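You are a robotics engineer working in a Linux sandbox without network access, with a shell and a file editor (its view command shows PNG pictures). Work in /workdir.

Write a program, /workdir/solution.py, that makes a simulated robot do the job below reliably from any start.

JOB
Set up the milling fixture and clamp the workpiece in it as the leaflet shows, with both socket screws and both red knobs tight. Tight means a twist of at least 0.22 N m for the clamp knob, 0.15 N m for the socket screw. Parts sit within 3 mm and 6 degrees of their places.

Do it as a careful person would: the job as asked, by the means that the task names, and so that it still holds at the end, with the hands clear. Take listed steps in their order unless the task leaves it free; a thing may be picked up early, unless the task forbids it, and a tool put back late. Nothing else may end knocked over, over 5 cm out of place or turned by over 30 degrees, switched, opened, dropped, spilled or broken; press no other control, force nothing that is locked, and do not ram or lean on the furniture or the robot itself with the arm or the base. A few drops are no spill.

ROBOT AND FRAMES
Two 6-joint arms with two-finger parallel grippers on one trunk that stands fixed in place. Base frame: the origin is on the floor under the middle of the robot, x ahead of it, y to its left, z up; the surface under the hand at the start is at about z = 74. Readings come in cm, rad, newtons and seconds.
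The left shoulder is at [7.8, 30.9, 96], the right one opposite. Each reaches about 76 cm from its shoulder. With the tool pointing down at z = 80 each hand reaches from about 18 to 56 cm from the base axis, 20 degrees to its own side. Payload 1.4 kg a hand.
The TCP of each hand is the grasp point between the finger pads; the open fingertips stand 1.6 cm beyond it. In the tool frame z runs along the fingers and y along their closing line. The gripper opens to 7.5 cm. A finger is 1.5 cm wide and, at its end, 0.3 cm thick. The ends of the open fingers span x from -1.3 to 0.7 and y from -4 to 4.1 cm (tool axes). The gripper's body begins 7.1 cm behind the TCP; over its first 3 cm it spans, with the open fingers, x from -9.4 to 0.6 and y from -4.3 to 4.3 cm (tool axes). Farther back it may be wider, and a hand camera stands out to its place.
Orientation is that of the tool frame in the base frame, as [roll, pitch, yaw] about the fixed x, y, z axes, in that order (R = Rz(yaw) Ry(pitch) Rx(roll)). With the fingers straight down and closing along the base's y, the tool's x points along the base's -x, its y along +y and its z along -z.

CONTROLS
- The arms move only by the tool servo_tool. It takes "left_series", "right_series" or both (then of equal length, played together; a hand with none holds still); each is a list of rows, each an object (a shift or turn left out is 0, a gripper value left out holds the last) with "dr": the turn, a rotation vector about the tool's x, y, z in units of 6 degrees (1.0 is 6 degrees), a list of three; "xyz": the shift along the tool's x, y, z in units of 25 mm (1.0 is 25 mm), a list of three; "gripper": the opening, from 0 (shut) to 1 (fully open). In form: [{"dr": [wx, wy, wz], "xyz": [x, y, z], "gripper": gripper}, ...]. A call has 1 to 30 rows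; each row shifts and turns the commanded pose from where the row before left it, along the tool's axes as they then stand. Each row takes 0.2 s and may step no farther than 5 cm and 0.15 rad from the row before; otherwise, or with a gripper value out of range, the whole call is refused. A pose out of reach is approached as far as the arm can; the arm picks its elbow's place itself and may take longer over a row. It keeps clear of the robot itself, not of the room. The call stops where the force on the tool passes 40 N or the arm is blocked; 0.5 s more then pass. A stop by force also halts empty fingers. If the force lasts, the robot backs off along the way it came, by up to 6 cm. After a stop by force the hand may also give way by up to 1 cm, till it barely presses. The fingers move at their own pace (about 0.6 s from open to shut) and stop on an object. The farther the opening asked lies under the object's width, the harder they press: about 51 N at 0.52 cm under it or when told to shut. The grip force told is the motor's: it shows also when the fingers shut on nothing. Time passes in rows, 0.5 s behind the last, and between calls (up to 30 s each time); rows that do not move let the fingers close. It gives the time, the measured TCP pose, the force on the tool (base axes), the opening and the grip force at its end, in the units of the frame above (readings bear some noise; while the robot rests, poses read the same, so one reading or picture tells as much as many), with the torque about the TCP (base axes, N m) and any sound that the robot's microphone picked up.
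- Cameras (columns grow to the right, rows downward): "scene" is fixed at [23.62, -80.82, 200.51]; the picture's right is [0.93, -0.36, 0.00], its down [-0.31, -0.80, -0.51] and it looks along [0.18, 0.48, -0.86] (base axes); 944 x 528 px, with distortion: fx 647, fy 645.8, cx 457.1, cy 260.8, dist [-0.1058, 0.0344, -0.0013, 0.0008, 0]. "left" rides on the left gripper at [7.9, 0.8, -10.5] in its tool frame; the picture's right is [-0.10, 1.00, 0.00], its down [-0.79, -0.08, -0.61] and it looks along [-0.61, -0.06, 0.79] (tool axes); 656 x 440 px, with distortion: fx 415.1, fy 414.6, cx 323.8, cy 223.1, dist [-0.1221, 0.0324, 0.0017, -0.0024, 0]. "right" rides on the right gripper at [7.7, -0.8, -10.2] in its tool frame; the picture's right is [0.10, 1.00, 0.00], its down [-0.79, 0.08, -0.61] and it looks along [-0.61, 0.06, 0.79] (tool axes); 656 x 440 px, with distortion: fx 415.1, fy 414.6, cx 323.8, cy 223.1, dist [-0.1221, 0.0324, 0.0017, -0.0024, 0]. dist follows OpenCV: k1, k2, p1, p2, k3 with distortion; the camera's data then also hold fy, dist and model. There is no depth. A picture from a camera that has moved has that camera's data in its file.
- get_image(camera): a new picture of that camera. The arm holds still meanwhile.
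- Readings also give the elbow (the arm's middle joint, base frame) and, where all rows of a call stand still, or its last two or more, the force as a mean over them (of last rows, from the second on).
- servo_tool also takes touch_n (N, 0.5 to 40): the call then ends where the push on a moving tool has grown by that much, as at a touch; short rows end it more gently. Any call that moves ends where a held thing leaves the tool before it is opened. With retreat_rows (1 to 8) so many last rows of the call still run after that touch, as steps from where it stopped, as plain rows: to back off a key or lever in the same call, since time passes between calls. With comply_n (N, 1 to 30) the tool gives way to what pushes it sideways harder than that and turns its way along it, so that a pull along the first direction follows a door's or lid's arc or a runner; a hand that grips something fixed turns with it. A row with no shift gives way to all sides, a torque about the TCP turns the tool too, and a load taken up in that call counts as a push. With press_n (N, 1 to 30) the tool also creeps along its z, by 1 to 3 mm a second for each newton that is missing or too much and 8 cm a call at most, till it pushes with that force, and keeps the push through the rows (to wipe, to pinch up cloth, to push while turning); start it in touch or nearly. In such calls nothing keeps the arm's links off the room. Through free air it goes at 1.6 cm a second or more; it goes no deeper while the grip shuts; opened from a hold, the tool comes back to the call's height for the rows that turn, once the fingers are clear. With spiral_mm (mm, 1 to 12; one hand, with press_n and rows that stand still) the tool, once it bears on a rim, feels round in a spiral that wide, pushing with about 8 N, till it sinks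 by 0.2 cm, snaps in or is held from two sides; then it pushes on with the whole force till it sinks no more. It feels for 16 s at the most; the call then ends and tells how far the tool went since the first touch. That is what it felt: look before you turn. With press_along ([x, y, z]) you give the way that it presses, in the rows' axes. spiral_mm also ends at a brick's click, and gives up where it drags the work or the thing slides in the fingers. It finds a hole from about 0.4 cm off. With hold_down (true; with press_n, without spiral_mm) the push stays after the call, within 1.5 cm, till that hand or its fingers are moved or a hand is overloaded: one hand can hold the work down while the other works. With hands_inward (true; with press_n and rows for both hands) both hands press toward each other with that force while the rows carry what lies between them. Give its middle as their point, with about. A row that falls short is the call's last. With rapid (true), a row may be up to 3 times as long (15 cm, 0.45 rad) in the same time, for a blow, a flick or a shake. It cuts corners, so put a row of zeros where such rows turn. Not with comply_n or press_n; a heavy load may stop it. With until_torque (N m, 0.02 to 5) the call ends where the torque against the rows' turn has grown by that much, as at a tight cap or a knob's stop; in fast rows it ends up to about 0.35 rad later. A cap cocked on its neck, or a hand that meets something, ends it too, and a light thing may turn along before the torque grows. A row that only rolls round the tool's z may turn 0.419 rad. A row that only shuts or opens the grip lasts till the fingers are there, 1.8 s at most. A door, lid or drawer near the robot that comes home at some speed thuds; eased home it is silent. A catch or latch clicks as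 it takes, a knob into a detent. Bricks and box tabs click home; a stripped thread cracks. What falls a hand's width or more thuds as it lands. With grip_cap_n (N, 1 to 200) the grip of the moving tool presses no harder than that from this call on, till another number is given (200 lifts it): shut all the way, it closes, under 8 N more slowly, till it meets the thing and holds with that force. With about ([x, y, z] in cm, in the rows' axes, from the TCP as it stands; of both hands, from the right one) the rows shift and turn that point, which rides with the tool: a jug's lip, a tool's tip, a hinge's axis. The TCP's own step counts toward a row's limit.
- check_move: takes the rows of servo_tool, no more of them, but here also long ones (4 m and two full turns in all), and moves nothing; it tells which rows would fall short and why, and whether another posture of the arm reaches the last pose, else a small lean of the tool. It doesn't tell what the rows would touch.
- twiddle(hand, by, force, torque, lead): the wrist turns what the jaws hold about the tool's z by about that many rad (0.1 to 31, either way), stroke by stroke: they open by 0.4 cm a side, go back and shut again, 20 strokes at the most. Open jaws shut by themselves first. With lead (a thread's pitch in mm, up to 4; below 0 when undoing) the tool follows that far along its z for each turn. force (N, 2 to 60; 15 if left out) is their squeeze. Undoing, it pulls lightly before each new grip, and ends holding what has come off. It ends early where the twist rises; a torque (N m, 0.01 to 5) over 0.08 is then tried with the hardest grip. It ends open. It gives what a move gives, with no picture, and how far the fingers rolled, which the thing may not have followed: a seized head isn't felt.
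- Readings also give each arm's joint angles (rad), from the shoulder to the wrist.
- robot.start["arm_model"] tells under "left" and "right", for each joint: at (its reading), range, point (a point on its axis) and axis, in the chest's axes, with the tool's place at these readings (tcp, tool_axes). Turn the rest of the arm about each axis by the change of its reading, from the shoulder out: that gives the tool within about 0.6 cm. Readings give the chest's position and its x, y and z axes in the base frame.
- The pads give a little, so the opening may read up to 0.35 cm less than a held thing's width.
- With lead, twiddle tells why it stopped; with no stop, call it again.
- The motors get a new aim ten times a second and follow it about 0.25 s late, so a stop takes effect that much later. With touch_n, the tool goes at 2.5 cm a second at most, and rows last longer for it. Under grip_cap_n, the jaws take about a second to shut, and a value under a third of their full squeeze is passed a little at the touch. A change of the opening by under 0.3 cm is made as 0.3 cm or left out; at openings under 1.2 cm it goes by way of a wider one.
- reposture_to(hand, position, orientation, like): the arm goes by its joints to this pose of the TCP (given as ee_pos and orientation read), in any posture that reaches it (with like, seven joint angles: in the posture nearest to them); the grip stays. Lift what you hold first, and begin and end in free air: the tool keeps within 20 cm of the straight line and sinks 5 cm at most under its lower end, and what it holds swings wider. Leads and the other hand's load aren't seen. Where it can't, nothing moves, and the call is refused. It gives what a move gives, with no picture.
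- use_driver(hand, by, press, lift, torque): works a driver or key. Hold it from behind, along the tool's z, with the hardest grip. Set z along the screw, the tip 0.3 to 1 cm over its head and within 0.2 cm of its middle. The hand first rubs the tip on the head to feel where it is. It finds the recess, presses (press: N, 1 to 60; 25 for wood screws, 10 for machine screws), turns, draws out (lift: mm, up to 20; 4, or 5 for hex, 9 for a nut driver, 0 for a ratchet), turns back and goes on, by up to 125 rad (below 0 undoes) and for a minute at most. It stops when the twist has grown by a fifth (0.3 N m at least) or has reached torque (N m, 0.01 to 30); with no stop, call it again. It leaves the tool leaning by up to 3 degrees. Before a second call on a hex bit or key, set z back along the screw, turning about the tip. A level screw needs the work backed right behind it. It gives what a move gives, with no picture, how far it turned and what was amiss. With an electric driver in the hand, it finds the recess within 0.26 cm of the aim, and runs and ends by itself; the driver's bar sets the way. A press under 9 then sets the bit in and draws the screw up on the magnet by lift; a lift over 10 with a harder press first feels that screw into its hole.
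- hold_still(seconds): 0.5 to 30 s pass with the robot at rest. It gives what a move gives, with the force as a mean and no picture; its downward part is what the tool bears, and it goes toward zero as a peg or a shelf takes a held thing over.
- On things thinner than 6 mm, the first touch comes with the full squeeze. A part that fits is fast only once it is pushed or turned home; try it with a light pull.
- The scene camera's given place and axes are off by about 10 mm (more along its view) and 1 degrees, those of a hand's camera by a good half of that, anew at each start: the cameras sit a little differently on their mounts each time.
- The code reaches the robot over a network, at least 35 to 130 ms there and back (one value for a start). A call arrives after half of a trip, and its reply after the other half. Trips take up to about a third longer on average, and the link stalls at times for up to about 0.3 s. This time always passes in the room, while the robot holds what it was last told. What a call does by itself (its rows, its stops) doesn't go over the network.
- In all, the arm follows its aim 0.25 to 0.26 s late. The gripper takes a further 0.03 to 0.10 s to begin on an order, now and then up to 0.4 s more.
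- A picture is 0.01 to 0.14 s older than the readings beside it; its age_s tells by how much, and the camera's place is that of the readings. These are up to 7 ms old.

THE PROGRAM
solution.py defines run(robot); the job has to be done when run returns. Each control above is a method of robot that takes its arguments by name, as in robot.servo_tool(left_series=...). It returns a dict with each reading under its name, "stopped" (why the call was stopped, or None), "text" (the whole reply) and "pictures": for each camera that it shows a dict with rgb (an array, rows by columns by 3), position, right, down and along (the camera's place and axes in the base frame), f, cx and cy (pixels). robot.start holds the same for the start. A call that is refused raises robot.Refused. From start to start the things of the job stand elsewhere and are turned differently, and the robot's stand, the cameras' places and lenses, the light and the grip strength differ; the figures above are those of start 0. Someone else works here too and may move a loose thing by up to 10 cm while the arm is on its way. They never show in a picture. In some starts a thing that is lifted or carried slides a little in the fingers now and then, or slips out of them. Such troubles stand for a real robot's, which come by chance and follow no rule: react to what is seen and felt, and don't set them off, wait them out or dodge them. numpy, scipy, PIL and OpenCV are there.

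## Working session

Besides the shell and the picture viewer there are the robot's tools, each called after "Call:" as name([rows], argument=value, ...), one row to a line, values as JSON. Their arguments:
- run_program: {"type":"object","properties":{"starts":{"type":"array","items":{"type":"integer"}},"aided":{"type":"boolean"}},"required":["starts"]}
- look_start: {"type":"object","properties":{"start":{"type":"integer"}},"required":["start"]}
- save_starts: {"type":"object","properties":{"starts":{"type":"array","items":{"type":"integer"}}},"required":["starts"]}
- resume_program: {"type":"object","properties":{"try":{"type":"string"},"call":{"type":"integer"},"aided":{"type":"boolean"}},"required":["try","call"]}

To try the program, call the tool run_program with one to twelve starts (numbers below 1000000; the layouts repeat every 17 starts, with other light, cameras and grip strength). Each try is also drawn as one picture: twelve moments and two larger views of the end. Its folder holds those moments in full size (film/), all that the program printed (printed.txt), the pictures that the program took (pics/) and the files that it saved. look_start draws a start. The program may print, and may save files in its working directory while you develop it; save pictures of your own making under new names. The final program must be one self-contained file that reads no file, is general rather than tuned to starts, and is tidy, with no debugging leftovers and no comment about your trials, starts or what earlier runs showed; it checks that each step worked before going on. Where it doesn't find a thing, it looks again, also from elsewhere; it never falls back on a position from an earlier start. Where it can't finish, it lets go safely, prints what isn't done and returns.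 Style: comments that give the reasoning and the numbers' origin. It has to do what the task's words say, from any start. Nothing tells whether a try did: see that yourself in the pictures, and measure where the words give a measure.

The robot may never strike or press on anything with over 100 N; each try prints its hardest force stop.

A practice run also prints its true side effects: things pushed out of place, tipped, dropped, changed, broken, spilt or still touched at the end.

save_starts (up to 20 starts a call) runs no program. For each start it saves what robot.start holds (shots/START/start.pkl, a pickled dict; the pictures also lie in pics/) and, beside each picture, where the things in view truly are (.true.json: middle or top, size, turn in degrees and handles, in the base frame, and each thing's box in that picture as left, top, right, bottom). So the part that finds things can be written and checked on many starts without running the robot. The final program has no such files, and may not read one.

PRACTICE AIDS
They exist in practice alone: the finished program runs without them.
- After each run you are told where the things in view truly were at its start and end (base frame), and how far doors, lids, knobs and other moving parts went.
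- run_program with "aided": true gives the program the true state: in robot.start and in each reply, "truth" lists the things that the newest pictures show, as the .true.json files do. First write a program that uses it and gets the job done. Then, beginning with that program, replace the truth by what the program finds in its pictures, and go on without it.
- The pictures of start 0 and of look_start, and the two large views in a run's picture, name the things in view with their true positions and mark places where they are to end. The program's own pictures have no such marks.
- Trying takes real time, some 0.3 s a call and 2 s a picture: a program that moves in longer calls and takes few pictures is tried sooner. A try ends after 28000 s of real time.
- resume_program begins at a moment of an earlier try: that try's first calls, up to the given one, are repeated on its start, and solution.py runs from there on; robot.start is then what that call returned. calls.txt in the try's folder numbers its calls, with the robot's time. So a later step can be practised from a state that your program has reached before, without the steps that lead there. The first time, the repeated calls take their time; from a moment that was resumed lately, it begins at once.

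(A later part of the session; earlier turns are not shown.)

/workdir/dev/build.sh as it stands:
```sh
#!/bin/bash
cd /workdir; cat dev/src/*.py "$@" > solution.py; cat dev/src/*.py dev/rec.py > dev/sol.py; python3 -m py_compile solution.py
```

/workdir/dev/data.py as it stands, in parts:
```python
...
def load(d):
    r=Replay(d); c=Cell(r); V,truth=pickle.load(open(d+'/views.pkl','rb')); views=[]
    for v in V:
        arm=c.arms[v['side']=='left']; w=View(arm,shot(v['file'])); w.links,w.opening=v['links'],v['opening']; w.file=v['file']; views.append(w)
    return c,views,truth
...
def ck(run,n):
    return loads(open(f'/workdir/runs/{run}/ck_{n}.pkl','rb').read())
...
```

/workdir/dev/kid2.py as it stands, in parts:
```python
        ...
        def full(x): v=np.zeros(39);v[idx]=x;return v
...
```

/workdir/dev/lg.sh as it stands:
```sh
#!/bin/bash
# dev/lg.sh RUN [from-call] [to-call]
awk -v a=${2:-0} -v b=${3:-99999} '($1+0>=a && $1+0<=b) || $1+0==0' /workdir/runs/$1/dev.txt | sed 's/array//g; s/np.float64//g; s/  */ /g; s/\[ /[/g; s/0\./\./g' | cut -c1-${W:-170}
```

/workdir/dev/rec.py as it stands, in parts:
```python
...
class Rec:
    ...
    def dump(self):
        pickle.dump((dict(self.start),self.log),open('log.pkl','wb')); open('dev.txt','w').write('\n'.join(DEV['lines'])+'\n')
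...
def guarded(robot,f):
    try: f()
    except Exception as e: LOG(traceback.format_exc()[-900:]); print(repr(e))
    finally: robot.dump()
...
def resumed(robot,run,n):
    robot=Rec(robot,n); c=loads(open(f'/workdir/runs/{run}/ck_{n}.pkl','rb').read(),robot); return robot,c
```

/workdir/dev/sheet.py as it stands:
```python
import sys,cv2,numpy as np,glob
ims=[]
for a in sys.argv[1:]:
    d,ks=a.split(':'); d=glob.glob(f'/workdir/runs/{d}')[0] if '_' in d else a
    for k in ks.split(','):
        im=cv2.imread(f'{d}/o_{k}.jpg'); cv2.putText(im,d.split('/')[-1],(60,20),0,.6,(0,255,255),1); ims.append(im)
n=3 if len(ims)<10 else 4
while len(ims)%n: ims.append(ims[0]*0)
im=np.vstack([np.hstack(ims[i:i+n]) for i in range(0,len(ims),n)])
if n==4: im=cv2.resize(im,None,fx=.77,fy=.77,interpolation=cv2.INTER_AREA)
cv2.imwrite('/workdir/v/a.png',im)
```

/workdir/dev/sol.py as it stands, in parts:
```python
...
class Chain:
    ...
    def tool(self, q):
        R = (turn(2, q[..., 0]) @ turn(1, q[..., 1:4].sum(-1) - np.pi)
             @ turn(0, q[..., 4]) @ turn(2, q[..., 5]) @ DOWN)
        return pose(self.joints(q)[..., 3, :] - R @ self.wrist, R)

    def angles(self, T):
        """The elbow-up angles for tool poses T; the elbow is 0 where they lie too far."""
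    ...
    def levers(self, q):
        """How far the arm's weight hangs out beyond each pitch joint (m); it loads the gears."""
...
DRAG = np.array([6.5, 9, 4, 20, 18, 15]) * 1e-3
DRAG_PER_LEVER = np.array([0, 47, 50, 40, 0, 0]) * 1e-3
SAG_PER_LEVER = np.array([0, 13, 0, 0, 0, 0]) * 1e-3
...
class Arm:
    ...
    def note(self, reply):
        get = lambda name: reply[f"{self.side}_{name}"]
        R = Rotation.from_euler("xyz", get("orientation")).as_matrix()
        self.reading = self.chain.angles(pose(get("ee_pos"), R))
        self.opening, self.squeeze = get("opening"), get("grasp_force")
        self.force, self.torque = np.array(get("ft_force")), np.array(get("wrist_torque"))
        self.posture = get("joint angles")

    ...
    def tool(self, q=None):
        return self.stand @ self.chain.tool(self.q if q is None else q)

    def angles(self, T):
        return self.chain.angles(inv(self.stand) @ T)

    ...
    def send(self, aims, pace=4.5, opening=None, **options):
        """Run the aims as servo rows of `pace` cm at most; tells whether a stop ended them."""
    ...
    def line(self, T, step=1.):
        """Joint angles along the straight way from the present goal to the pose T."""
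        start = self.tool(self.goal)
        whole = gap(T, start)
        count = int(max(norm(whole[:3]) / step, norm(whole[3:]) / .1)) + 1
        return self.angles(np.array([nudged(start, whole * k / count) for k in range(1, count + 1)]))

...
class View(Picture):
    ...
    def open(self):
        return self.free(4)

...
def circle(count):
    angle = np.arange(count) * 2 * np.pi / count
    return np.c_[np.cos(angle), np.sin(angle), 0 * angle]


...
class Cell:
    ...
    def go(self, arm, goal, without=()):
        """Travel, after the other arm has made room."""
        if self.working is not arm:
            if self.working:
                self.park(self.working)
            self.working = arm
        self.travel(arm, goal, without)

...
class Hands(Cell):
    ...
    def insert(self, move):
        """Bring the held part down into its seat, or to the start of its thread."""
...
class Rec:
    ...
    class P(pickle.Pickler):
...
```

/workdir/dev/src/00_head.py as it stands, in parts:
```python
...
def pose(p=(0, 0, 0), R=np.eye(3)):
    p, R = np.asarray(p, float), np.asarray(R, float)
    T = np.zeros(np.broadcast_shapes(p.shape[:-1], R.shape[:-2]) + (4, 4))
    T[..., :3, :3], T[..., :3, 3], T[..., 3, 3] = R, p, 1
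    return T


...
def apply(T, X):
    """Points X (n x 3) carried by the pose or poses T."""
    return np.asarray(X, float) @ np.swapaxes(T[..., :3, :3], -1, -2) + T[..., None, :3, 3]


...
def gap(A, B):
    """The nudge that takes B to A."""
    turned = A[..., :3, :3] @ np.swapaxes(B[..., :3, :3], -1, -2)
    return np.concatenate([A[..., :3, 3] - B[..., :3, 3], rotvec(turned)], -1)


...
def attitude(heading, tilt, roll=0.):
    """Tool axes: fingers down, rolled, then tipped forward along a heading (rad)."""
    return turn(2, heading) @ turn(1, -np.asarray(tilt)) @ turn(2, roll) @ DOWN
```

```bash
cd /workdir; W=150 dev/lg.sh 016_start0 | grep -v 'regrip\|stroke T' | head -120
```

```text
 127 205 survey [('p knob', .81, ([-1.3, -17. , -.8])), ('p knob', .79, ([-2.7, -36.9, -.8])), ('l post', .76, ([-9.8, 15.2, .1])), ('l post', .75, ([
 127 205 == ck 127 setting block
 133 243 take setting block right cost 1.5 r0 lean 30 q [.82 .48] off [.03 -.01 .12] #1
 138 254 grip miss [-.11 .09 -.09] opening 5.92
 143 263 hand .84 [-.17 .2 -.71] reg 146 .60 [-. .07 -.04] at [-.24 -.12 .06] #2
 148 272 hand .89 [-.09 .12 -.16] reg 137 .57 [-.02 .05 -.06] at [.09 -.07 .34] #3
 155 286 hand .90 [-.01 .02 -.01] reg 141 .58 [-.03 .05 -.08] at [.01 -.01 .25] #4
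 156 288 probe [.05 .1 -.04] [.1 -.3 1.2]
 160 292 check .80 [-.32 -.05 . -.03 -.21 .41] #5
 160 292 == ck 160 socket screw
 165 304 take socket screw right cost 8.4 r0 lean 39 q [.75 .22 .19] off [.06 .19 .18] #6
 170 314 grip miss [-. .07 -.12] opening 1.04
 175 325 hand .69 [-.27 -.2 -7.73] reg 188 .76 [.01 -.02 .15] at [-.22 -.24 .99] #7
 180 334 hand .72 [-.19 -.1 -4.96] reg 188 .77 [.03 -.05 .07] at [-.04 -.19 .25] #8
 186 345 hand .92 [.13 .24 4.99] reg 187 .77 [. -.05 .03] at [-.02 .28 .55] #9
 190 354 probe [.18 .22 .08] [-2.1 -1. 1.9]
 191 357 probe [.05 .47 .12] [-1.8 -.6 1.7]
 192 360 probe [-. .59 .08] [-1.7 -.9 .4]
 193 363 probe [-.02 .59 .08] [-2.4 -.5 1. ]
 197 369 hand .78 [.02 .06 1.15] reg 178 .73 [.03 -.04 .11] at [-. .11 .47] #10
 204 383 hand .86 [-.1 -.01 -1.98] reg 183 .75 [.02 -.04 .07] at [-.17 .02 .44] #11
 212 401 hand .83 [-.08 -.04 -1.79] reg 178 .73 [.01 -.05 .1 ] at [-.11 -.13 .44] #12
 218 416 probe [-.14 -.13 -.97] [-1. -.1 .5]
 219 418 down [.47 .17 .72] [-4.5 -1.7 4.9]
 220 420 down [.39 .37 .99] [-3.2 -1. 3.9]
 221 423 down [.25 .78 1.24] [-2.9 -1. 4.3]
 222 426 down [-.16 1.35 1.39] [-3.7 -1.3 4.1]
 222 426 first run [. -11.46]
 226 430 hand .81 [-.01 .01 -.19] reg 181 .77 [-.02 -.05 .23] at [-.41 .49 -.22] #13
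 227 431 run [84. -18.] lean 3.00
 245 465 look .00 [-.41 .49 1.94] .56 #14
 283 523 look .00 [-.41 .49 1.8 ] .42 #15
 321 580 look .00 [-.41 .49 1.66] .28 #16
 329 589 STOPPED stopped in row 1 (right hand): the force on the tool passed its limit at 40 N (the readings are from after the stop); the commanded p
 359 636 look .04 [-.41 .47 1.65] .14 #17
 397 694 look .08 [-.42 .45 1.27] .00 #18
 435 750 look .06 [-.41 .47 1.31] .00 #19
 473 807 look .06 [-.41 .47 1.34] .00 #20
 511 863 look .09 [-.43 .43 1.31] .00 #21
 531 890 final False turns 8.82 #22
 531 890 == ck 531 socket screw
 531 890 TROUBLE the socket screw is out of reach
 531 890 == ck 531 shoulder pin
 538 914 take shoulder pin left cost 2.9 r0 lean 18 q [.6 .43] off [-.11 -. -.17] #23
 542 922 grip miss [-.22 . -.19] opening 1.44
 547 931 hand .58 [.02 -.02 .56] reg 265 .61 [.11 .04 .1 ] at [.03 .54 .04] #24
 555 949 hand .57 [.02 . .39] reg 270 .61 [.12 .02 .08] at [-.02 -.19 .48] #25
 562 964 hand .57 [. -.03 -.74] reg 265 .60 [.13 .02 .11] at [-.04 .01 .48] #26
 563 966 probe [.66 -.53 .06] [-3.7 2.9 3. ]
 564 969 probe [.61 -.65 .05] [-2.1 1.9 3. ]
 565 972 probe [.89 -.11 .08] [-1.4 2.1 3.4]
 566 975 probe [.95 -.31 .06] [-1.5 .5 1.1]
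 570 980 hand .62 [-. .02 .79] reg 285 .64 [.14 .02 .11] at [-.05 .01 .31] #27
 571 983 probe [.04 -.05 -.79] [.1 -.3 .4]
 572 984 down [.08 -.06 .04] [-.7 -.6 5.2]
 576 989 check .73 [-.15 .09 .17 .08 .14 -. ] #28
 576 989 == ck 576 shoulder pin
 581 999 take shoulder pin left cost 3.1 r0 lean 30 q [.58 .33] off [-.03 .27 -.2 ] #29
 584 1005 grip miss [-.04 .11 -.07] opening 1.44
 589 1016 hand .52 [-.05 -. .18] reg 181 .64 [.14 .04 .04] at [.14 .19 .26] #30
 596 1031 hand .58 [-.02 . -.48] reg 182 .65 [.17 -. .03] at [-.02 .08 .57] #31
 597 1033 probe [.08 -.1 -.58] [. .3 .7]
 598 1034 down [.1 -.12 .05] [.1 1.5 3.4]
 602 1039 check .58 [-.11 .12 .11 .01 .04 . ] #32
 602 1039 == ck 602 rest button
 607 1051 take rest button left cost 2.8 r0 lean 24 q [.36 .34 .32] off [.45 -.72 -.38] #33
 620 1071 survey [('button', .69, ([-3.2, 18.3, -.8]))]
 625 1084 take rest button left cost 2.8 r0 lean 24 q [.32 .31 .25] off [-.56 .93 .02] #34
 638 1104 survey [('button', .71, ([-3.2, 18.2, -.8]))]
 643 1116 take rest button left cost 2.8 r0 lean 24 q [.35 .34 .32] off [.08 -.07 -.05] #35
 656 1134 survey [('button', .68, ([-3.2, 18.2, -.8]))]
 661 1147 take rest button left cost 2.8 r0 lean 24 q [.31 .31 .28] off [-.61 .93 -.04] #36
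 674 1169 survey [('button', .68, ([-3.1, 18.4, -.8]))]
 679 1180 take rest button left cost 2.8 r0 lean 24 q [.36 .33 .29] off [-.63 .67 -.07] #37
 692 1201 survey [('button', .7, ([-3.2, 18.1, -.8]))]
 697 1212 take rest button left cost 2.8 r0 lean 24 q [.35 .34 .33] off [.46 -.64 -.33] #38
 710 1232 survey [('button', .7, ([-3.2, 18.2, -.8]))]
 715 1242 take rest button left cost 2.8 r0 lean 24 q [.36 .34 .34] off [-.59 .88 .03] #39
 728 1260 survey [('button', .73, ([-3.2, 18.2, -.8]))]
 733 1273 take rest button left cost 2.8 r0 lean 24 q [.61 .34 .34] off [.09 -.11 -.12] #40
 736 1278 grip miss [-.14 .07 -.06] opening 1.44
 741 1288 hand .61 [-.06 -.07 .82] reg 263 .48 [.08 -.06 .01] at [. -.2 .6] #41
 749 1305 hand .58 [-. . .01] reg 258 .49 [.15 .04 -. ] at [.12 .16 .53] #42
 754 1314 hand .59 [-. -. -.09] reg 256 .48 [.15 .06 .01] at [.03 .06 .47] #43
 755 1316 probe [.09 .01 -.72] [.6 -.2 .7]
 756 1317 down [.12 -.03 .04] [-1.1 -.3 3.2]
 760 1321 check .71 [-.11 -.02 .07 .02 .03 . ] #44
 760 1321 == ck 760 rest button
 765 1332 take rest button left cost 3.0 r0 lean 30 q [.67 .57 .45] off [.12 .01 -.24] #45
 768 1338 grip miss [-.2 -.04 -.01] opening 1.44
 773 1348 hand .82 [-.15 -.12 1.29] reg 194 .39 [.16 -.01 .07] at [.3 .28 .62] #46
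 781 1366 hand .61 [.03 -.07 .27] reg 189 .38 [.14 . .07] at [-.08 -.15 .65] #47
 785 1372 hand .60 [-.02 .02 -.11] reg 196 .39 [.15 -.01 .08] at [.02 .06 .49] #48
 786 1375 probe [.1 -.04 -.75] [.7 -.7 1. ]
 787 1376 down [.11 -.08 .01] [-.2 -.4 3.9]
 791 1381 check .78 [-.11 .02 .05 -. -.12 -. ] #49
 791 1381 == ck 791 tooling ball
 796 1391 take tooling ball left cost 4.2 r0 lean 36 q [.39 .34] off [-.51 .19 -.07] #50
 802 1405 grip miss [-.36 .16 -.17] opening 1.44
 807 1414 hand .60 [-.01 .12 1.98] reg 139 .46 [.18 -.05 .34] at [.35 .05 .15] #51
 815 1432 hand .61 [.08 -.08 3.05] reg 156 .45 [.13 -.03 .17] at [-.31 .35 .11] #52
 823 1450 hand .68 [-.11 .06 -.65] reg 153 .50 [.15 -.07 .17] at [.12 -.09 .73] #53
 830 1468 probe [-.03 -.01 -.02] [-1.2 2.1 4.3]
 831 1471 probe [-.02 -.01 -.04] [-1.8 3.6 6.2]
 832 1474 probe [.15 .03 -.48] [-1. 1.8 2.1]
 833 1475 down [.08 -. .69] [-2.1 2.6 5.2]
 834 1478 down [.03 -.07 .66] [-3.2 3.6 7.1]
 835 1481 down [.09 . .64] [-3.9 4.1 6.8]
 836 1484 down [.08 -.01 .61] [-3.8 3. 6.3]
 840 1490 check .64 [-.02 .05 .01 .06 -.18 -. ] #54
 840 1490 == ck 840 heel post
 845 1500 take heel post left cost 1.6 r0 lean 30 q [.71 .45 .34] off [.18 -. .05] #55
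 849 1508 grip miss [.04 -.12 -.06] opening 1.48
 854 1515 hand .66 [-.13 -.02 .53] reg 120 .54 [-.05 -.17 .05] at [.33 .37 .69] #56
 862 1532 hand .76 [-.02 -. -1.49] reg 97 .51 [-.07 -.08 .12] at [.2 .34 .58] #57
 868 1543 hand .72 [-. . -.11] reg 99 .51 [-.08 -.18 .06] at [. .06 .49] #58
 869 1545 probe [.07 .05 -.01] [-1. .2 7.1]
 870 1548 probe [.32 -.11 -.01] [-.1 .8 6.3]
 871 1551 probe [.37 -.89 -. ] [-2.1 .5 7. ]
 872 1554 probe [.07 -.72 -.03] [-.5 -.1 7.3]
```

View /workdir/start0/pics/000_scene.png

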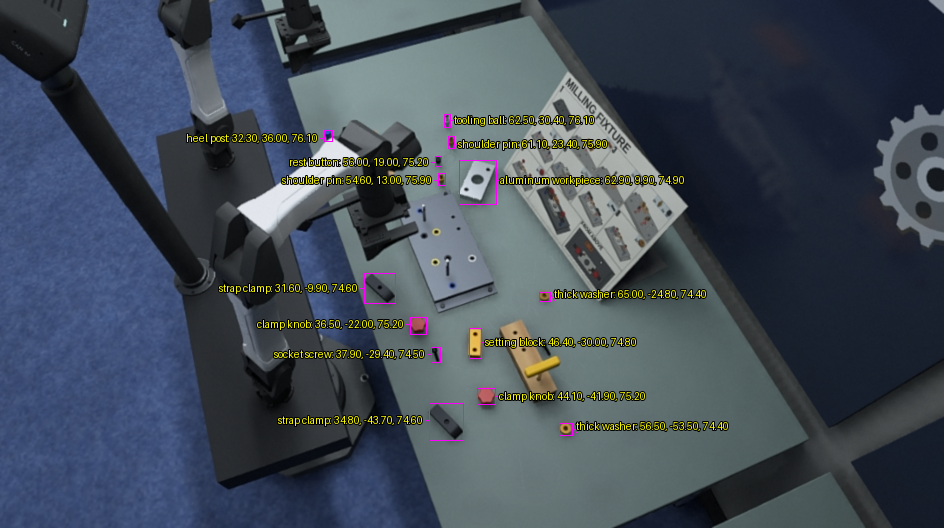

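```bash
cd /workdir; W=150 dev/lg.sh 016_start0 872 | grep -v 'regrip\|stroke T' | head -70; echo; W=150 dev/lg.sh 016_start4 | grep -v 'regrip\|stroke T\| look' | head -60
```

```text
 872 1554 probe [.07 -.72 -.03] [-.5 -.1 7.3]
 877 1562 hand .77 [. . .08] reg 107 .51 [-.03 -.12 .08] at [.21 .19 .52] #59
 885 1578 hand .73 [. -.01 -.01] reg 107 .55 [-.04 -.12 .03] at [-.2 .11 .14] #60
 892 1592 hand .74 [-. .01 .19] reg 94 .47 [-.04 -.09 .05] at [.03 .16 .56] #61
 896 1602 probe [.08 .02 .01] [-1.3 1.3 5.9]
 897 1605 probe [.04 -.14 -.64] [-.7 -1.2 .4]
 898 1606 down [.01 -.17 .03] [-.7 .1 4.1]
 902 1610 check .70 [-. .03 . .03 .06 -. ] #62
 902 1610 == ck 902 heel post
 907 1620 take heel post left cost 5.3 r0 lean 36 q [.68 .49 .34] off [.05 .14 -.01] #63
 912 1630 grip miss [.02 .08 -.12] opening 1.48
 918 1643 hand .66 [-.06 -.11 .02] reg 148 .50 [. .07 .01] at [.1 .96 .09] #64
 922 1649 hand .95 [-.3 .19 -8.91] reg 107 .52 [-.01 .08 .02] at [-.07 -.3 .52] #65
 930 1666 hand .53 [.39 -.31 11.46] reg 114 .44 [.61 .14 .44] at [-.27 2.15 .11] #66
 937 1684 probe [.38 -.94 .41] [1.1 1.7 9.7]
 938 1688 probe [.32 -1.25 .4 ] [-2.2 2.9 5.4]
 939 1690 probe [-.31 -1.77 .34] [-2.6 2.6 5.5]
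 940 1693 probe [-1.59 -2.56 -.52] [-1.3 -1.9 .1]
 941 1694 down [-1.45 -2.61 .39] [-2.3 -1. 3.3]
 942 1698 down [-1.48 -2.6 .39] [-3. .1 4.2]
 943 1700 down [-1.2 -2.64 .41] [. -.1 5.3]
 944 1703 down [-.76 -2.63 .44] [.7 -2.6 6.7]
 948 1708 check .50 [.01 -.42 -.02 .02 -.04 -. ] #67
 948 1708 == ck 948 workpiece
 956 1731 take workpiece right cost 9.5 r0 lean 44 q [.55] off [.39 -.29 -.17] #68
 962 1745 grip miss [-.06 -.04 -.07] opening 5.58
 967 1754 hand .86 [-.02 -.09 .17] reg 194 .45 [-.12 -.13 -.14] at [-.8 -.28 .27] #69
 972 1762 hand .84 [-.03 .03 -.05] reg 154 .38 [-.13 -.06 -.11] at [.06 .11 .34] #70
 977 1771 hand .85 [.01 -.01 .02] reg 171 .39 [-.13 -.08 -.11] at [.05 -.02 .55] #71
 978 1774 probe [-.07 .23 -.45] [-.5 .5 -1.2]
 979 1775 down [-.14 .27 .12] [-.5 -.9 .8]
 983 1779 check .82 [-.01 .18 -.08 .03 -.11 .01] #72
 983 1779 == ck 983 strap clamp
 989 1798 take strap clamp left cost 1.7 r0 lean 18 q [.74 .68 .24] off [.06 -.37 .05] #73
 995 1811 grip miss [-.26 .03 -.05] opening 2.36
1000 1820 hand .80 [-.09 -.02 .59] reg 197 .55 [-.17 -.09 .04] at [.14 .53 .03] #74
1008 1837 hand .81 [. -.01 -.15] reg 201 .57 [-.14 -.19 .06] at [.16 -.02 .7 ] #75
1013 1846 hand .83 [.01 -. .07] reg 184 .51 [-.17 -.15 .05] at [-.07 .16 .56] #76
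1017 1855 probe [.08 -.14 -.46] [-.1 -.3 .5]
1018 1857 down [.06 -.22 .08] [-.4 -.3 3.8]
1022 1863 check .85 [.06 -.08 -.02 .81 -.02 -.18] #77
1022 1863 == ck 1022 strap clamp
1029 1880 take strap clamp right cost 1.7 r0 lean 9 q [.67 .67 .36] off [-.06 .34 -.03] #78
1029 1880 TROUBLE the strap clamp is out of reach

 133 211 survey [('p knob', .8, ([-11.5, -37.5, -.8])), ('p knob', .78, ([-14.1, -13.8, -.8])), (' block', .77, ([2.3, -19.3, -1.2])), (' clamp', .74,
 133 211 == ck 133 setting block
 140 252 take setting block right cost 1.4 r0 lean 12 q [.83 .52] off [-.02 -.08 .2 ] #1
 145 262 grip miss [-. -.1 -.04] opening 2.31
 150 271 hand .98 [. -.01 -.35] reg 131 .77 [-.1 -.02 -.12] at [-.38 -.05 .51] #2
 156 283 hand .97 [-.01 .01 -.07] reg 153 .86 [-.11 -. -.13] at [-.02 .03 .57] #3
 157 285 probe [.06 .07 -.05] [-.3 -1.3 2.3]
 161 288 check .74 [.11 .03 -. -.07 .02 .05] #4
 161 288 == ck 161 socket screw
 166 300 take socket screw right cost 4.9 r0 lean 33 q [.76 .31 .23] off [-.18 -.07 .33] #5
 170 308 grip miss [-.15 -.14 -.31] opening 1.06
 176 320 hand .78 [-.05 .04 -1.06] reg 209 .80 [-.01 .01 -.21] at [-.41 .01 .1 ] #6
 184 337 hand .81 [-.07 .04 -.71] reg 228 .87 [.05 -.04 -.24] at [-.15 -.16 -.09] #7
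 192 353 hand .79 [-.05 -.05 -1.55] reg 221 .82 [.02 -.1 -.21] at [-.15 .1 .56] #8
 197 365 probe [.02 .05 -.47] [.5 .4 .4]
 198 367 down [.1 .13 .38] [-1.9 -2.7 2.4]
 199 370 down [.31 .39 .51] [-.6 .1 3.2]
 200 373 down [.08 .34 .34] [-.4 -.7 2.6]
 201 376 down [.63 -.04 1.47] [.5 -.8 3.3]
 201 376 first run [-. -6.]
 205 379 hand .78 [.07 .15 2.77] reg 228 .79 [.06 .01 -.21] at [1. .59 -.27] #9
 206 380 run [15. -78.] lean 6.00
 458 801 final False turns 8.88 #14
 458 801 == ck 458 socket screw
 463 812 take socket screw right cost 7.0 r0 lean 39 q [.79 .46 .44] off [-.09 -.04 .1 ] #15
 469 824 grip miss [-.01 .1 -.2 ] opening 1.16
 474 835 hand .77 [-.03 .03 3.28] reg 54 .36 [.14 .12 -.2 ] at [.5 -.01 1.03] #16
 481 849 hand .82 [-.04 .05 -.32] reg 95 .50 [.06 .12 -.15] at [-. -.03 .64] #17
 482 851 probe [.06 .05 -.64] [.1 .4 1.2]
 483 852 down [.09 -.02 -.09] [-.7 -.4 3. ]
 483 852 first run [114. -6.]
 484 854 STOPPED stopped in row 8 (right hand): the held thing left the tool; the commanded pose is now the measured one
 484 854 the socket screw slipped out of the fingers
 499 874 survey [(' screw', .62, ([1. , 3.3, -.8])), (' screw', .52, ([1.4, 3.4, -1.4]))]
 499 874 TROUBLE the socket screw is out of reach
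 499 874 == ck 499 shoulder pin
 505 896 take shoulder pin left cost 2.8 r0 lean 30 q [.6 .32] off [.14 -.03 -.13] #18
 509 904 grip miss [.05 -.07 .03] opening 1.46
 514 913 hand .59 [.07 -.03 1.44] reg 116 .62 [-.12 -.08 -.02] at [-.55 -.07 .61] #19
 521 928 hand .83 [-.04 .1 .13] reg 122 .69 [.06 .03 -.02] at [.01 .02 .51] #20
 522 930 probe [.11 -.1 -.2 ] [.3 1.9 4.9]
 523 933 probe [.14 .02 -.81] [1.1 1. 1.2]
 524 934 down [.14 -.02 -.04] [-.6 1.8 4.9]
 528 939 check .76 [-.03 .12 .1 -. .06 -. ] #21
 528 939 == ck 528 shoulder pin
 533 951 take shoulder pin left cost 2.9 r0 lean 30 q [.53 .36] off [.13 .14 .12] #22
 536 956 grip miss [-.04 -.02 -.06] opening 1.43
 541 965 hand .55 [-.15 .13 .19] reg 145 .60 [.03 .05 -.07] at [-.09 .14 .49] #23
 547 977 hand .63 [-.02 .07 .88] reg 136 .55 [.04 .04 -.01] at [-.14 -.07 .54] #24
 552 986 hand .61 [-.01 .03 .11] reg 146 .58 [.02 .06 -.06] at [-.13 -.1 .65] #25
 558 1002 probe [.1 -.07 -.24] [.8 1.1 3.2]
 559 1005 probe [.12 -.01 -.82] [.8 -.1 2.1]
 560 1006 down [.13 -.01 -.07] [.9 1.4 3.7]
 564 1011 check .71 [-.06 .09 .05 .08 -.04 -. ] #26
 564 1011 == ck 564 rest button
 572 1035 take rest button right cost 2.8 r0 lean 24 q [.78 .48 .41] off [.36 .28 .04] #27
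 577 1046 grip miss [-.31 -.11 -.33] opening 1.44
 582 1056 hand .79 [.05 -.04 1.62] reg 311 .61 [.03 .08 -.17] at [-.17 -.15 .63] #28
 589 1070 hand .76 [.01 -.03 -.14] reg 273 .56 [.03 .11 -.16] at [-.05 -.02 .52] #29
 590 1072 probe [.15 .01 -.67] [-.2 .2 .8]
```

```bash
cd /workdir; python3 dev/sheet.py 016_start0:4,5,7,9,10,12,13,33,34
```

```text
(no output)
```

View /workdir/v/a.png

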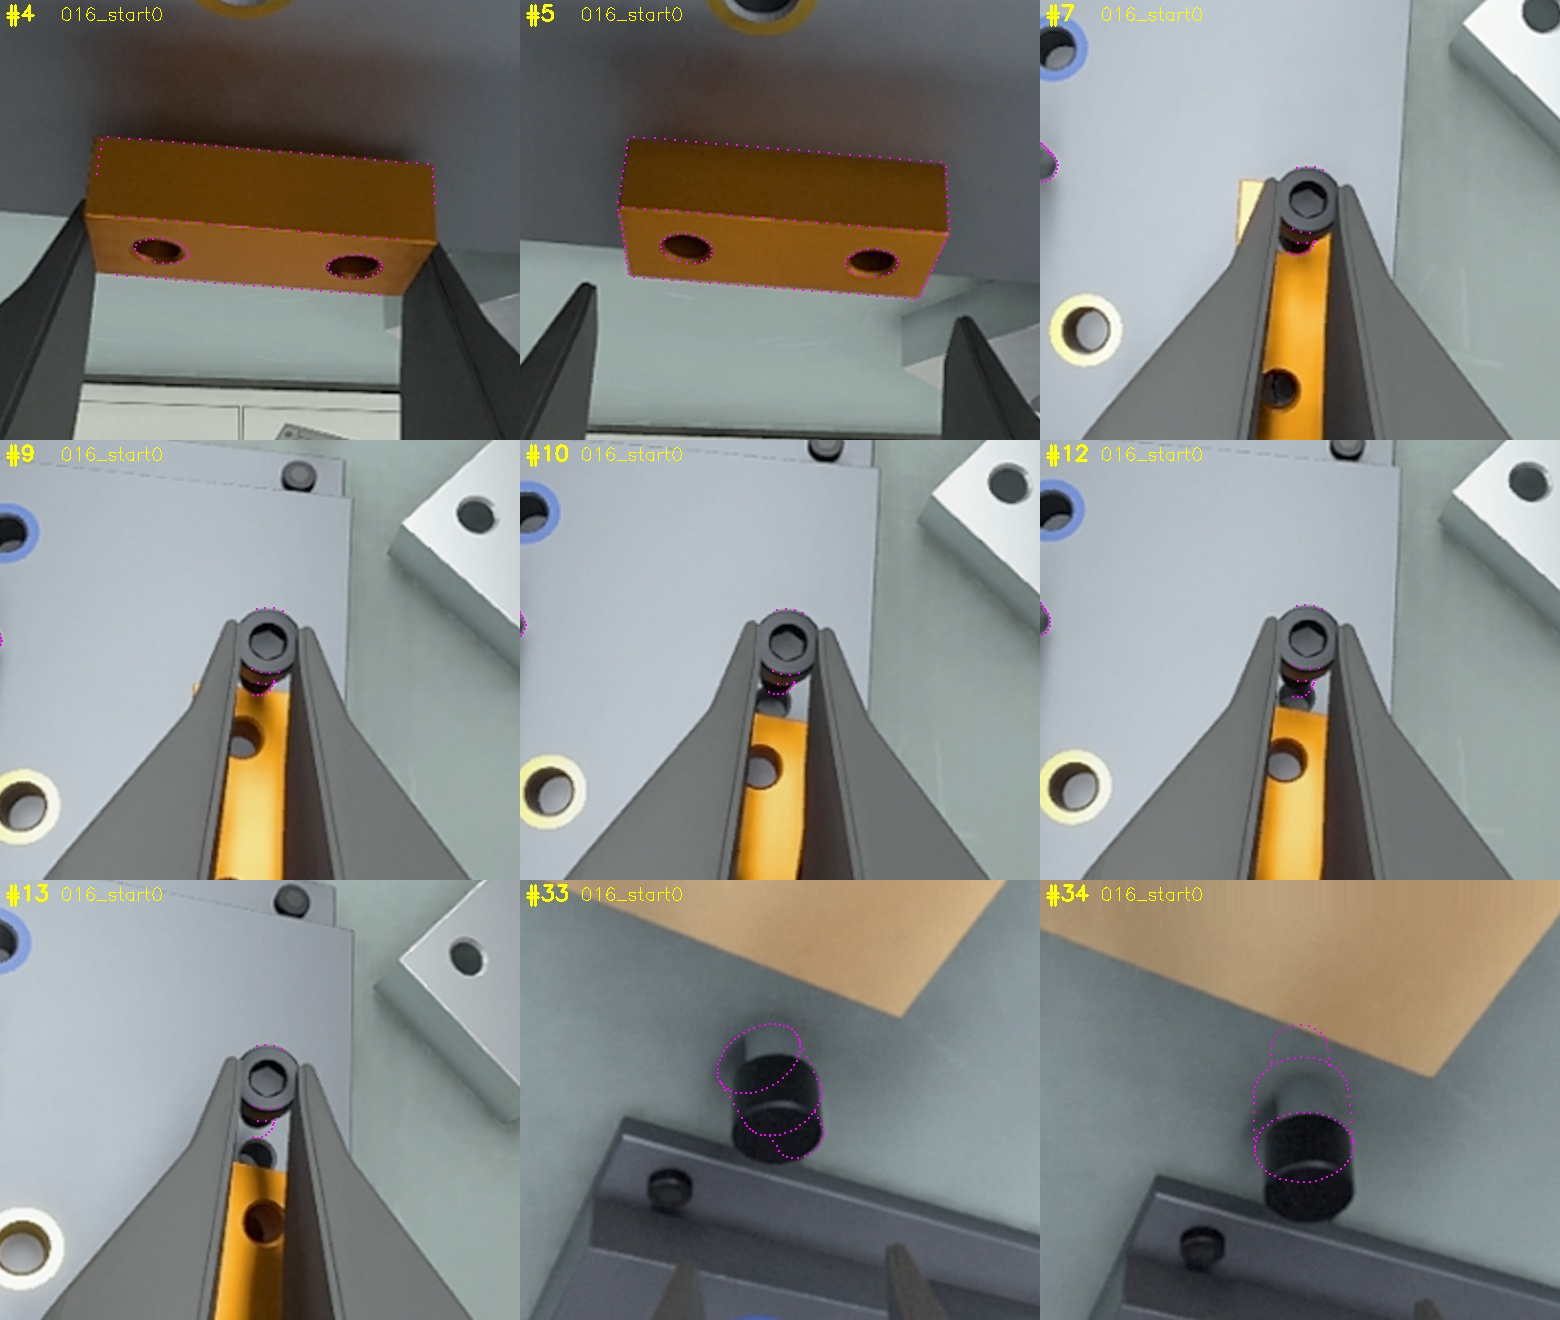

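```bash
cd /workdir; cat > dev/lg.sh <<'E'
#!/bin/bash
# dev/lg.sh RUN [from-call] [to-call]
awk -v a=${2:-0} -v b=${3:-99999} '($1+0>=a && $1+0<=b) || $1+0==0' /workdir/runs/$1/dev.txt | sed -E 's/array//g; s/np.float64//g; s/ +/ /g; s/\[ /[/g; s/([^0-9])0\./\1./g; s/ \]/]/g' | cut -c1-${W:-170}
E
cat > dev/e7.py <<'E'
def run(robot):
    robot,c=resumed(robot,'016_start4',133)
    def job():
        rng=np.random.default_rng(1); out=[]
        for arm,(p,tilt,roll) in ((c.arms[0],((6,-3,12),.5,0)),(c.arms[0],((-5,-25,10),0,.8)),(c.arms[1],((0,8,12),.4,-.6))):
            p=np.array(p,float); d=p-apply(arm.stand,[arm.chain.base])[0]
            q0=arm.angles(pose(p,attitude(np.arctan2(d[1],d[0]),tilt,roll)))
            c.go(arm,q0)
            centre=lambda: arm.reading-SAG_PER_LEVER*arm.chain.levers(arm.reading)
            drag=DRAG+DRAG_PER_LEVER*abs(arm.chain.levers(q0))
            r0=arm.reading.copy()
            for k in range(180):
                mode=k%3
                way=np.where(rng.random(6)<.5+np.clip((r0-arm.reading)*15,-.5,.5),1,-1)
                step=rng.uniform(-.004,.016,6)
                before=arm.reading.copy(); mid=centre(); a=mid+way*(drag+step)
                rel=mid+way*np.maximum(step,0)
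                aims=[[a,rel],[a,a,a,rel],[mid+way*(drag+step*f) for f in (0,.25,.5,.75,1,1,1)]+[rel]][mode]
                if arm.send(np.array(aims)): return
                out.append((arm.side,tilt,mode,way,step,drag,before,arm.reading.copy()))
        pickle.dump(out,open('steps.pkl','wb'))
    guarded(robot,job)
E
dev/build.sh dev/rec.py dev/e7.py
```

```text
(no output)
```

Call:
resume_program(try="016_start4", call=133)

```text
start 4: the program ran to its end; ended at 1039 s after 546 calls; force stops 0; side effects: none; picture: runs/017_start4/film.png
truly, at the start (base frame, cm): rest button middle [61.3, 13.2, 75.2], turned 100.0 degrees; shoulder pin middle [33.3, 5.3, 75.9], turned 175.0 degrees; shoulder pin middle [52.3, 21.8, 75.9], turned -83.0 degrees; heel post middle [29.3, 5.6, 76.1], turned 91.0 degrees; heel post middle [24.0, 4.1, 76.1], turned -130.0 degrees; tooling ball middle [26.4, 0.5, 76.1], turned 107.0 degrees; aluminum workpiece middle [51.4, 12.2, 74.9], turned -47.0 degrees; strap clamp middle [26.7, -8.2, 74.6], turned -78.0 degrees; thick washer middle [58.9, -23.0, 74.4], turned -52.0 degrees; strap clamp middle [37.0, -62.4, 74.6], turned 28.0 degrees; thick washer middle [42.5, -39.0, 74.4], turned 105.0 degrees; setting block middle [44.0, -29.3, 74.8], turned 10.0 degrees; clamp knob middle [30.2, -47.4, 75.2], turned 160.0 degrees; clamp knob middle [27.7, -23.8, 75.2], turned 19.0 degrees; socket screw middle [46.0, -53.1, 74.5], turned -29.0 degrees; socket screw middle [32.9, -28.4, 74.5], turned -140.0 degrees
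truly, at the end (base frame, cm): rest button middle [61.3, 13.2, 75.2], turned 100.0 degrees; shoulder pin middle [33.3, 5.3, 75.9], turned 175.0 degrees; shoulder pin middle [52.3, 21.8, 75.9], turned -83.0 degrees; heel post middle [29.3, 5.6, 76.1], turned 91.0 degrees; heel post middle [24.0, 4.1, 76.1], turned -130.0 degrees; tooling ball middle [26.4, 0.5, 76.1], turned 107.0 degrees; aluminum workpiece middle [51.4, 12.2, 74.9], turned -47.0 degrees; strap clamp middle [26.7, -8.2, 74.6], turned -78.0 degrees; thick washer middle [58.9, -23.0, 74.4], turned -52.0 degrees; strap clamp middle [37.0, -62.4, 74.6], turned 28.0 degrees; thick washer middle [42.5, -39.0, 74.4], turned 105.0 degrees; setting block middle [44.0, -29.3, 74.8], turned 10.0 degrees; clamp knob middle [30.2, -47.4, 75.2], turned 160.0 degrees; clamp knob middle [27.7, -23.8, 75.2], turned 19.0 degrees; socket screw middle [46.0, -53.1, 74.5], turned -29.0 degrees; socket screw middle [32.9, -28.4, 74.5], turned -140.0 degrees
```

```bash
cd /workdir; cat > dev/p7.py <<'E'
import pickle,numpy as np,cv2
o=pickle.load(open('runs/017_start4/steps.pkl','rb'))
W,H=260,260
im=np.full((3*H,6*W,3),255,np.uint8)
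cols=[(200,0,0),(0,150,0),(0,0,220)]
for m in range(3):
  for j in range(6):
    f=lambda x,y:(int(j*W+20+(x+5)/22*(W-30)),int(m*H+H-20-(y+5)/32*(H-30)))
    cv2.line(im,f(-5,0),f(17,0),(180,180,180));cv2.line(im,f(0,-5),f(0,27),(180,180,180));cv2.line(im,f(0,0),f(17,17),(180,180,180))
    cv2.putText(im,f'mode{m} j{j+1}',(j*W+30,m*H+15),0,.45,(0,0,0))
for i,(side,tilt,m,way,step,drag,b,a) in enumerate(o):
  for j in range(6):
    x,y=step[j]*1e3,(a-b)[j]*way[j]*1e3
    cv2.circle(im,(int(j*W+20+(x+5)/22*(W-30)),int(m*H+H-20-(y+5)/32*(H-30))),2 if way[j]>0 else 3,cols[i//180],-1 if way[j]>0 else 1)
cv2.imwrite('v/a.png',im)
print([ (o[i][5]*1e3).round(1) for i in (0,180,360)])
E
python3 dev/p7.py
```

```text
[array([ 6.5, 30.2, 18.1, 21.9, 18. , 15. ]), array([ 6.5, 26.2, 15.2, 20.1, 18. , 15. ]), array([ 6.5, 32.4, 18.1, 21.5, 18. , 15. ])]
```

View /workdir/v/a.png

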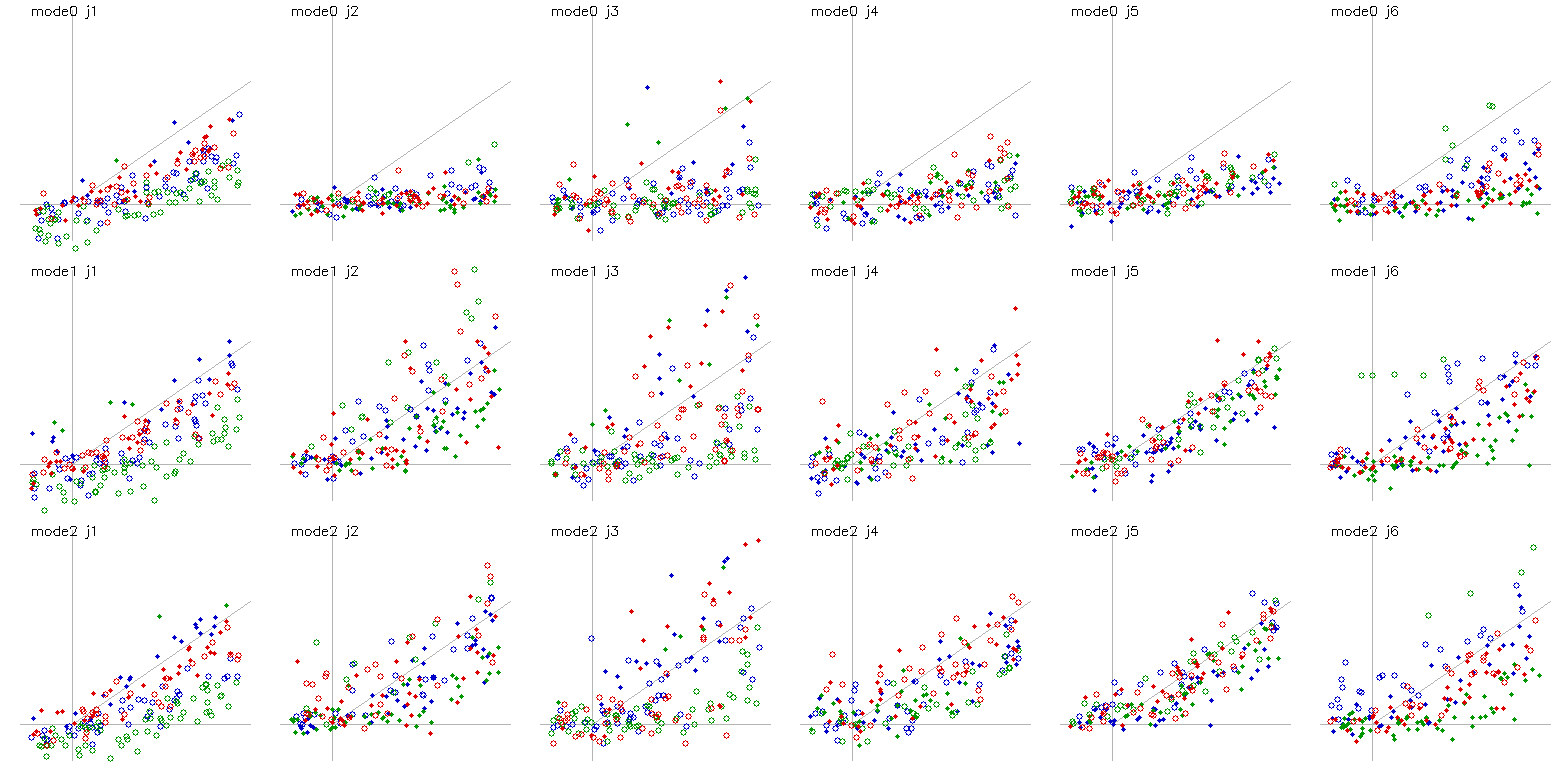

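```bash
cd /workdir; cat > dev/p7b.py <<'E'
import sys; sys.path.insert(0,'dev')
from data import *
c=ck('016_start4',133)
st,log=pickle.load(open('runs/017_start4/log.pkl','rb'))
arm=c.arms[0]
A=[];B=[]
for n,k,y in log[6:180]:
    if n!='servo_tool': continue
    arm.note(y); A.append(arm.reading); B.append(y['right_joint angles'])
A=np.array(A);B=np.array(B)[:,[0,1,3,4,5,6]]
print(log[10][2]['right_joint angles'],log[10][2]['right_ee_pos'],log[10][2]['right_orientation'])
for j in range(6):
    s=np.sign(np.corrcoef(A[:,j],B[:,j])[0,1]); print(j,s,np.std(A[:,j]-s*B[:,j])*1e3)
print((np.diff(B,axis=0)[:24]*1e3).round().T)
print((np.diff(A,axis=0)[:24]*1e3).round().T)
E
python3 dev/p7b.py
```

```text
[0.384, 0.457, 0.0, 1.712, 0.454, 1.552, 0.096] [47.78, -12.31, 87.82] [3.068, 0.515, -2.868]
0 1.0 0.6704338640368811
1 1.0 0.8350199880248722
2 1.0 1.277145735343968
3 1.0 1.3733081336263318
4 -1.0 0.8964089262430941
5 -1.0 0.8208346972728702
[[ -2.   2.  -7.  -5.  12.  -3.   3.  -3.  12.   7.   3. -12.   2.   2.   0.  14.   1.   0.  -1.  -4.  -3. -14.   1.   2.]
 [  0.  10.   0.   0.  -7.   2.  -2.  -3.  -4.   4.  -5.   0.   0. -20.   2.   7.   0.   0.   0.   7.   2.   3.   0.   0.]
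 [ -5. -14.   0.   0.  16.   0.  -2.   0.   2.  14.  -2.   0.   5.  -3.   0.   0.  -9.  16.   0.   0.   0.  -9.   0.   0.]
 [-10.  -9.   0.   0.   2.   0.   0.  -2.  -2.  -3.   7.   0.   1.   9.  -3.   3.  -5.   2. -16.   9.   0.   0.   0.   0.]
 [-12.   2.   1.  -1.   7.  -2.   2.   3.   2.  -2.  12.  -5.  -7.   5.  -1. -14.  -7.   0.   3.   7.   0.   0.  14.  -2.]
 [  1.  -7.   0.  -3.   2.   3.  -7.   2.  -3.  15.  -5.  -4.  -6.  -9.   0.   0.   2.   1.   0. -15.   0.   3.   2.  -5.]]
[[ -2.   2.  -6.  -5.  12.  -4.   4.  -3.  12.   8.   3. -12.   2.   2.   0.  15.   1.  -1.   0.  -5.  -2. -14.   2.   1.]
 [ -1.  11.   1.  -2.  -4.   0.  -1.  -4.  -4.   5.  -7.   1.  -0. -18.   0.   8.  -0.  -0.   1.   6.   2.   4.  -1.  -0.]
 [ -5. -14.  -0.   2.  11.   2.  -1.   0.   2.  12.   0.   0.   4.  -4.   1.  -0.  -9.  16.   0.   0.  -1.  -8.   1.   1.]
 [-10. -10.  -1.  -2.   4.  -2.   1.  -1.  -6.   1.   6.  -1.   4.   8.  -3.   3.  -6.   1. -16.   8.   1.  -1.  -0.  -1.]
 [ 13.  -2.  -3.   1.  -7.   2.  -2.  -6.   1.   2. -13.   7.   7.  -5.   2.  13.   7.   1.  -5.  -8.   2.  -2. -13.   2.]
 [ -2.   8.  -1.   3.  -2.  -2.   7.  -2.   2. -14.   4.   3.   8.   9.   0.   0.  -3.   1.  -2.  16.   1.  -4.  -3.   7.]]
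```

```bash
cd /workdir; cat > dev/p7b.py <<'E'
import sys; sys.path.insert(0,'dev')
from data import *
c=ck('016_start4',133)
o=pickle.load(open('runs/017_start4/steps.pkl','rb'))
st,log=pickle.load(open('runs/017_start4/log.pkl','rb'))
S=np.array([1,1,1,1,-1,-1]); P={}
for arm in c.arms:
    for n,k,y in log:
        if n=='get_image' or isinstance(y,str): continue
        arm.note(y); P[arm.side,tuple(arm.reading)]=np.array(y[arm.side+'_joint angles'])[[0,1,3,4,5,6]]*S
W,H=260,260
im=np.full((3*H,6*W,3),255,np.uint8)
cols=[(200,0,0),(0,150,0),(0,0,220)]
f=lambda x,y:(int(j*W+20+(x+5)/22*(W-30)),int(m*H+H-20-(y+5)/32*(H-30)))
for m in range(3):
  for j in range(6):
    cv2.line(im,f(-5,0),f(17,0),(180,180,180));cv2.line(im,f(0,-5),f(0,27),(180,180,180));cv2.line(im,f(0,0),f(17,17),(180,180,180))
for i,(side,tilt,m,way,step,drag,b,a) in enumerate(o):
  d=P[side,tuple(a)]-P[side,tuple(b)]
  if side=='left': d=d*np.sign([np.corrcoef([P['left',tuple(x[-1])][j] for x in o[360:]],[x[-1][j] for x in o[360:]])[0,1] for j in range(6)])
  for j in range(6):
    x,y=step[j]*1e3,d[j]*way[j]*1e3
    cv2.circle(im,f(x,y),2 if way[j]>0 else 3,cols[i//180],-1 if way[j]>0 else 1)
cv2.imwrite('v/a.png',im)
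st,log=pickle.load(open('runs/016_start0/log.pkl','rb'))
for arm in c.arms:
    A=[];B=[]
    for n,k,y in log:
        if n=='servo_tool' and arm.side+'_series' in k: arm.note(y); A.append(arm.reading); B.append(np.array(y[arm.side+'_joint angles'])[[0,1,3,4,5,6]])
    A=np.array(A);B=np.array(B); s=np.sign([np.corrcoef(A[:,j],B[:,j])[0,1] for j in range(6)])
    D=A-s*B; print(arm.side,s,np.median(D,0)*1e3,D.std(0)*1e3,np.median(abs(D-np.median(D,0)),0)*1.48e3)
    T=arm.chain.tool(A); U=arm.chain.tool(s*B+np.median(D,0)); print(gap(T,U).std(0)*[10,10,10,1e3,1e3,1e3])
E
python3 dev/p7b.py
```

```text
right [ 1.  1.  1.  1. -1. -1.] [  -0.03    2.34 -244.1   241.83 1570.82    0.12] [0.7  1.69 3.32 2.29 0.96 0.96] [0.68 1.42 2.81 2.05 0.94 0.95]
[0.31 0.34 0.37 0.93 1.02 1.07]
left [-1.  1.  1.  1.  1.  1.] [    0.53     1.36  -241.56   240.22 -1570.85    -0.46] [0.69 2.64 5.17 3.01 0.9  0.93] [0.69 1.11 2.03 1.63 0.83 0.89]
[0.29 0.32 0.35 0.93 1.02 0.97]
```

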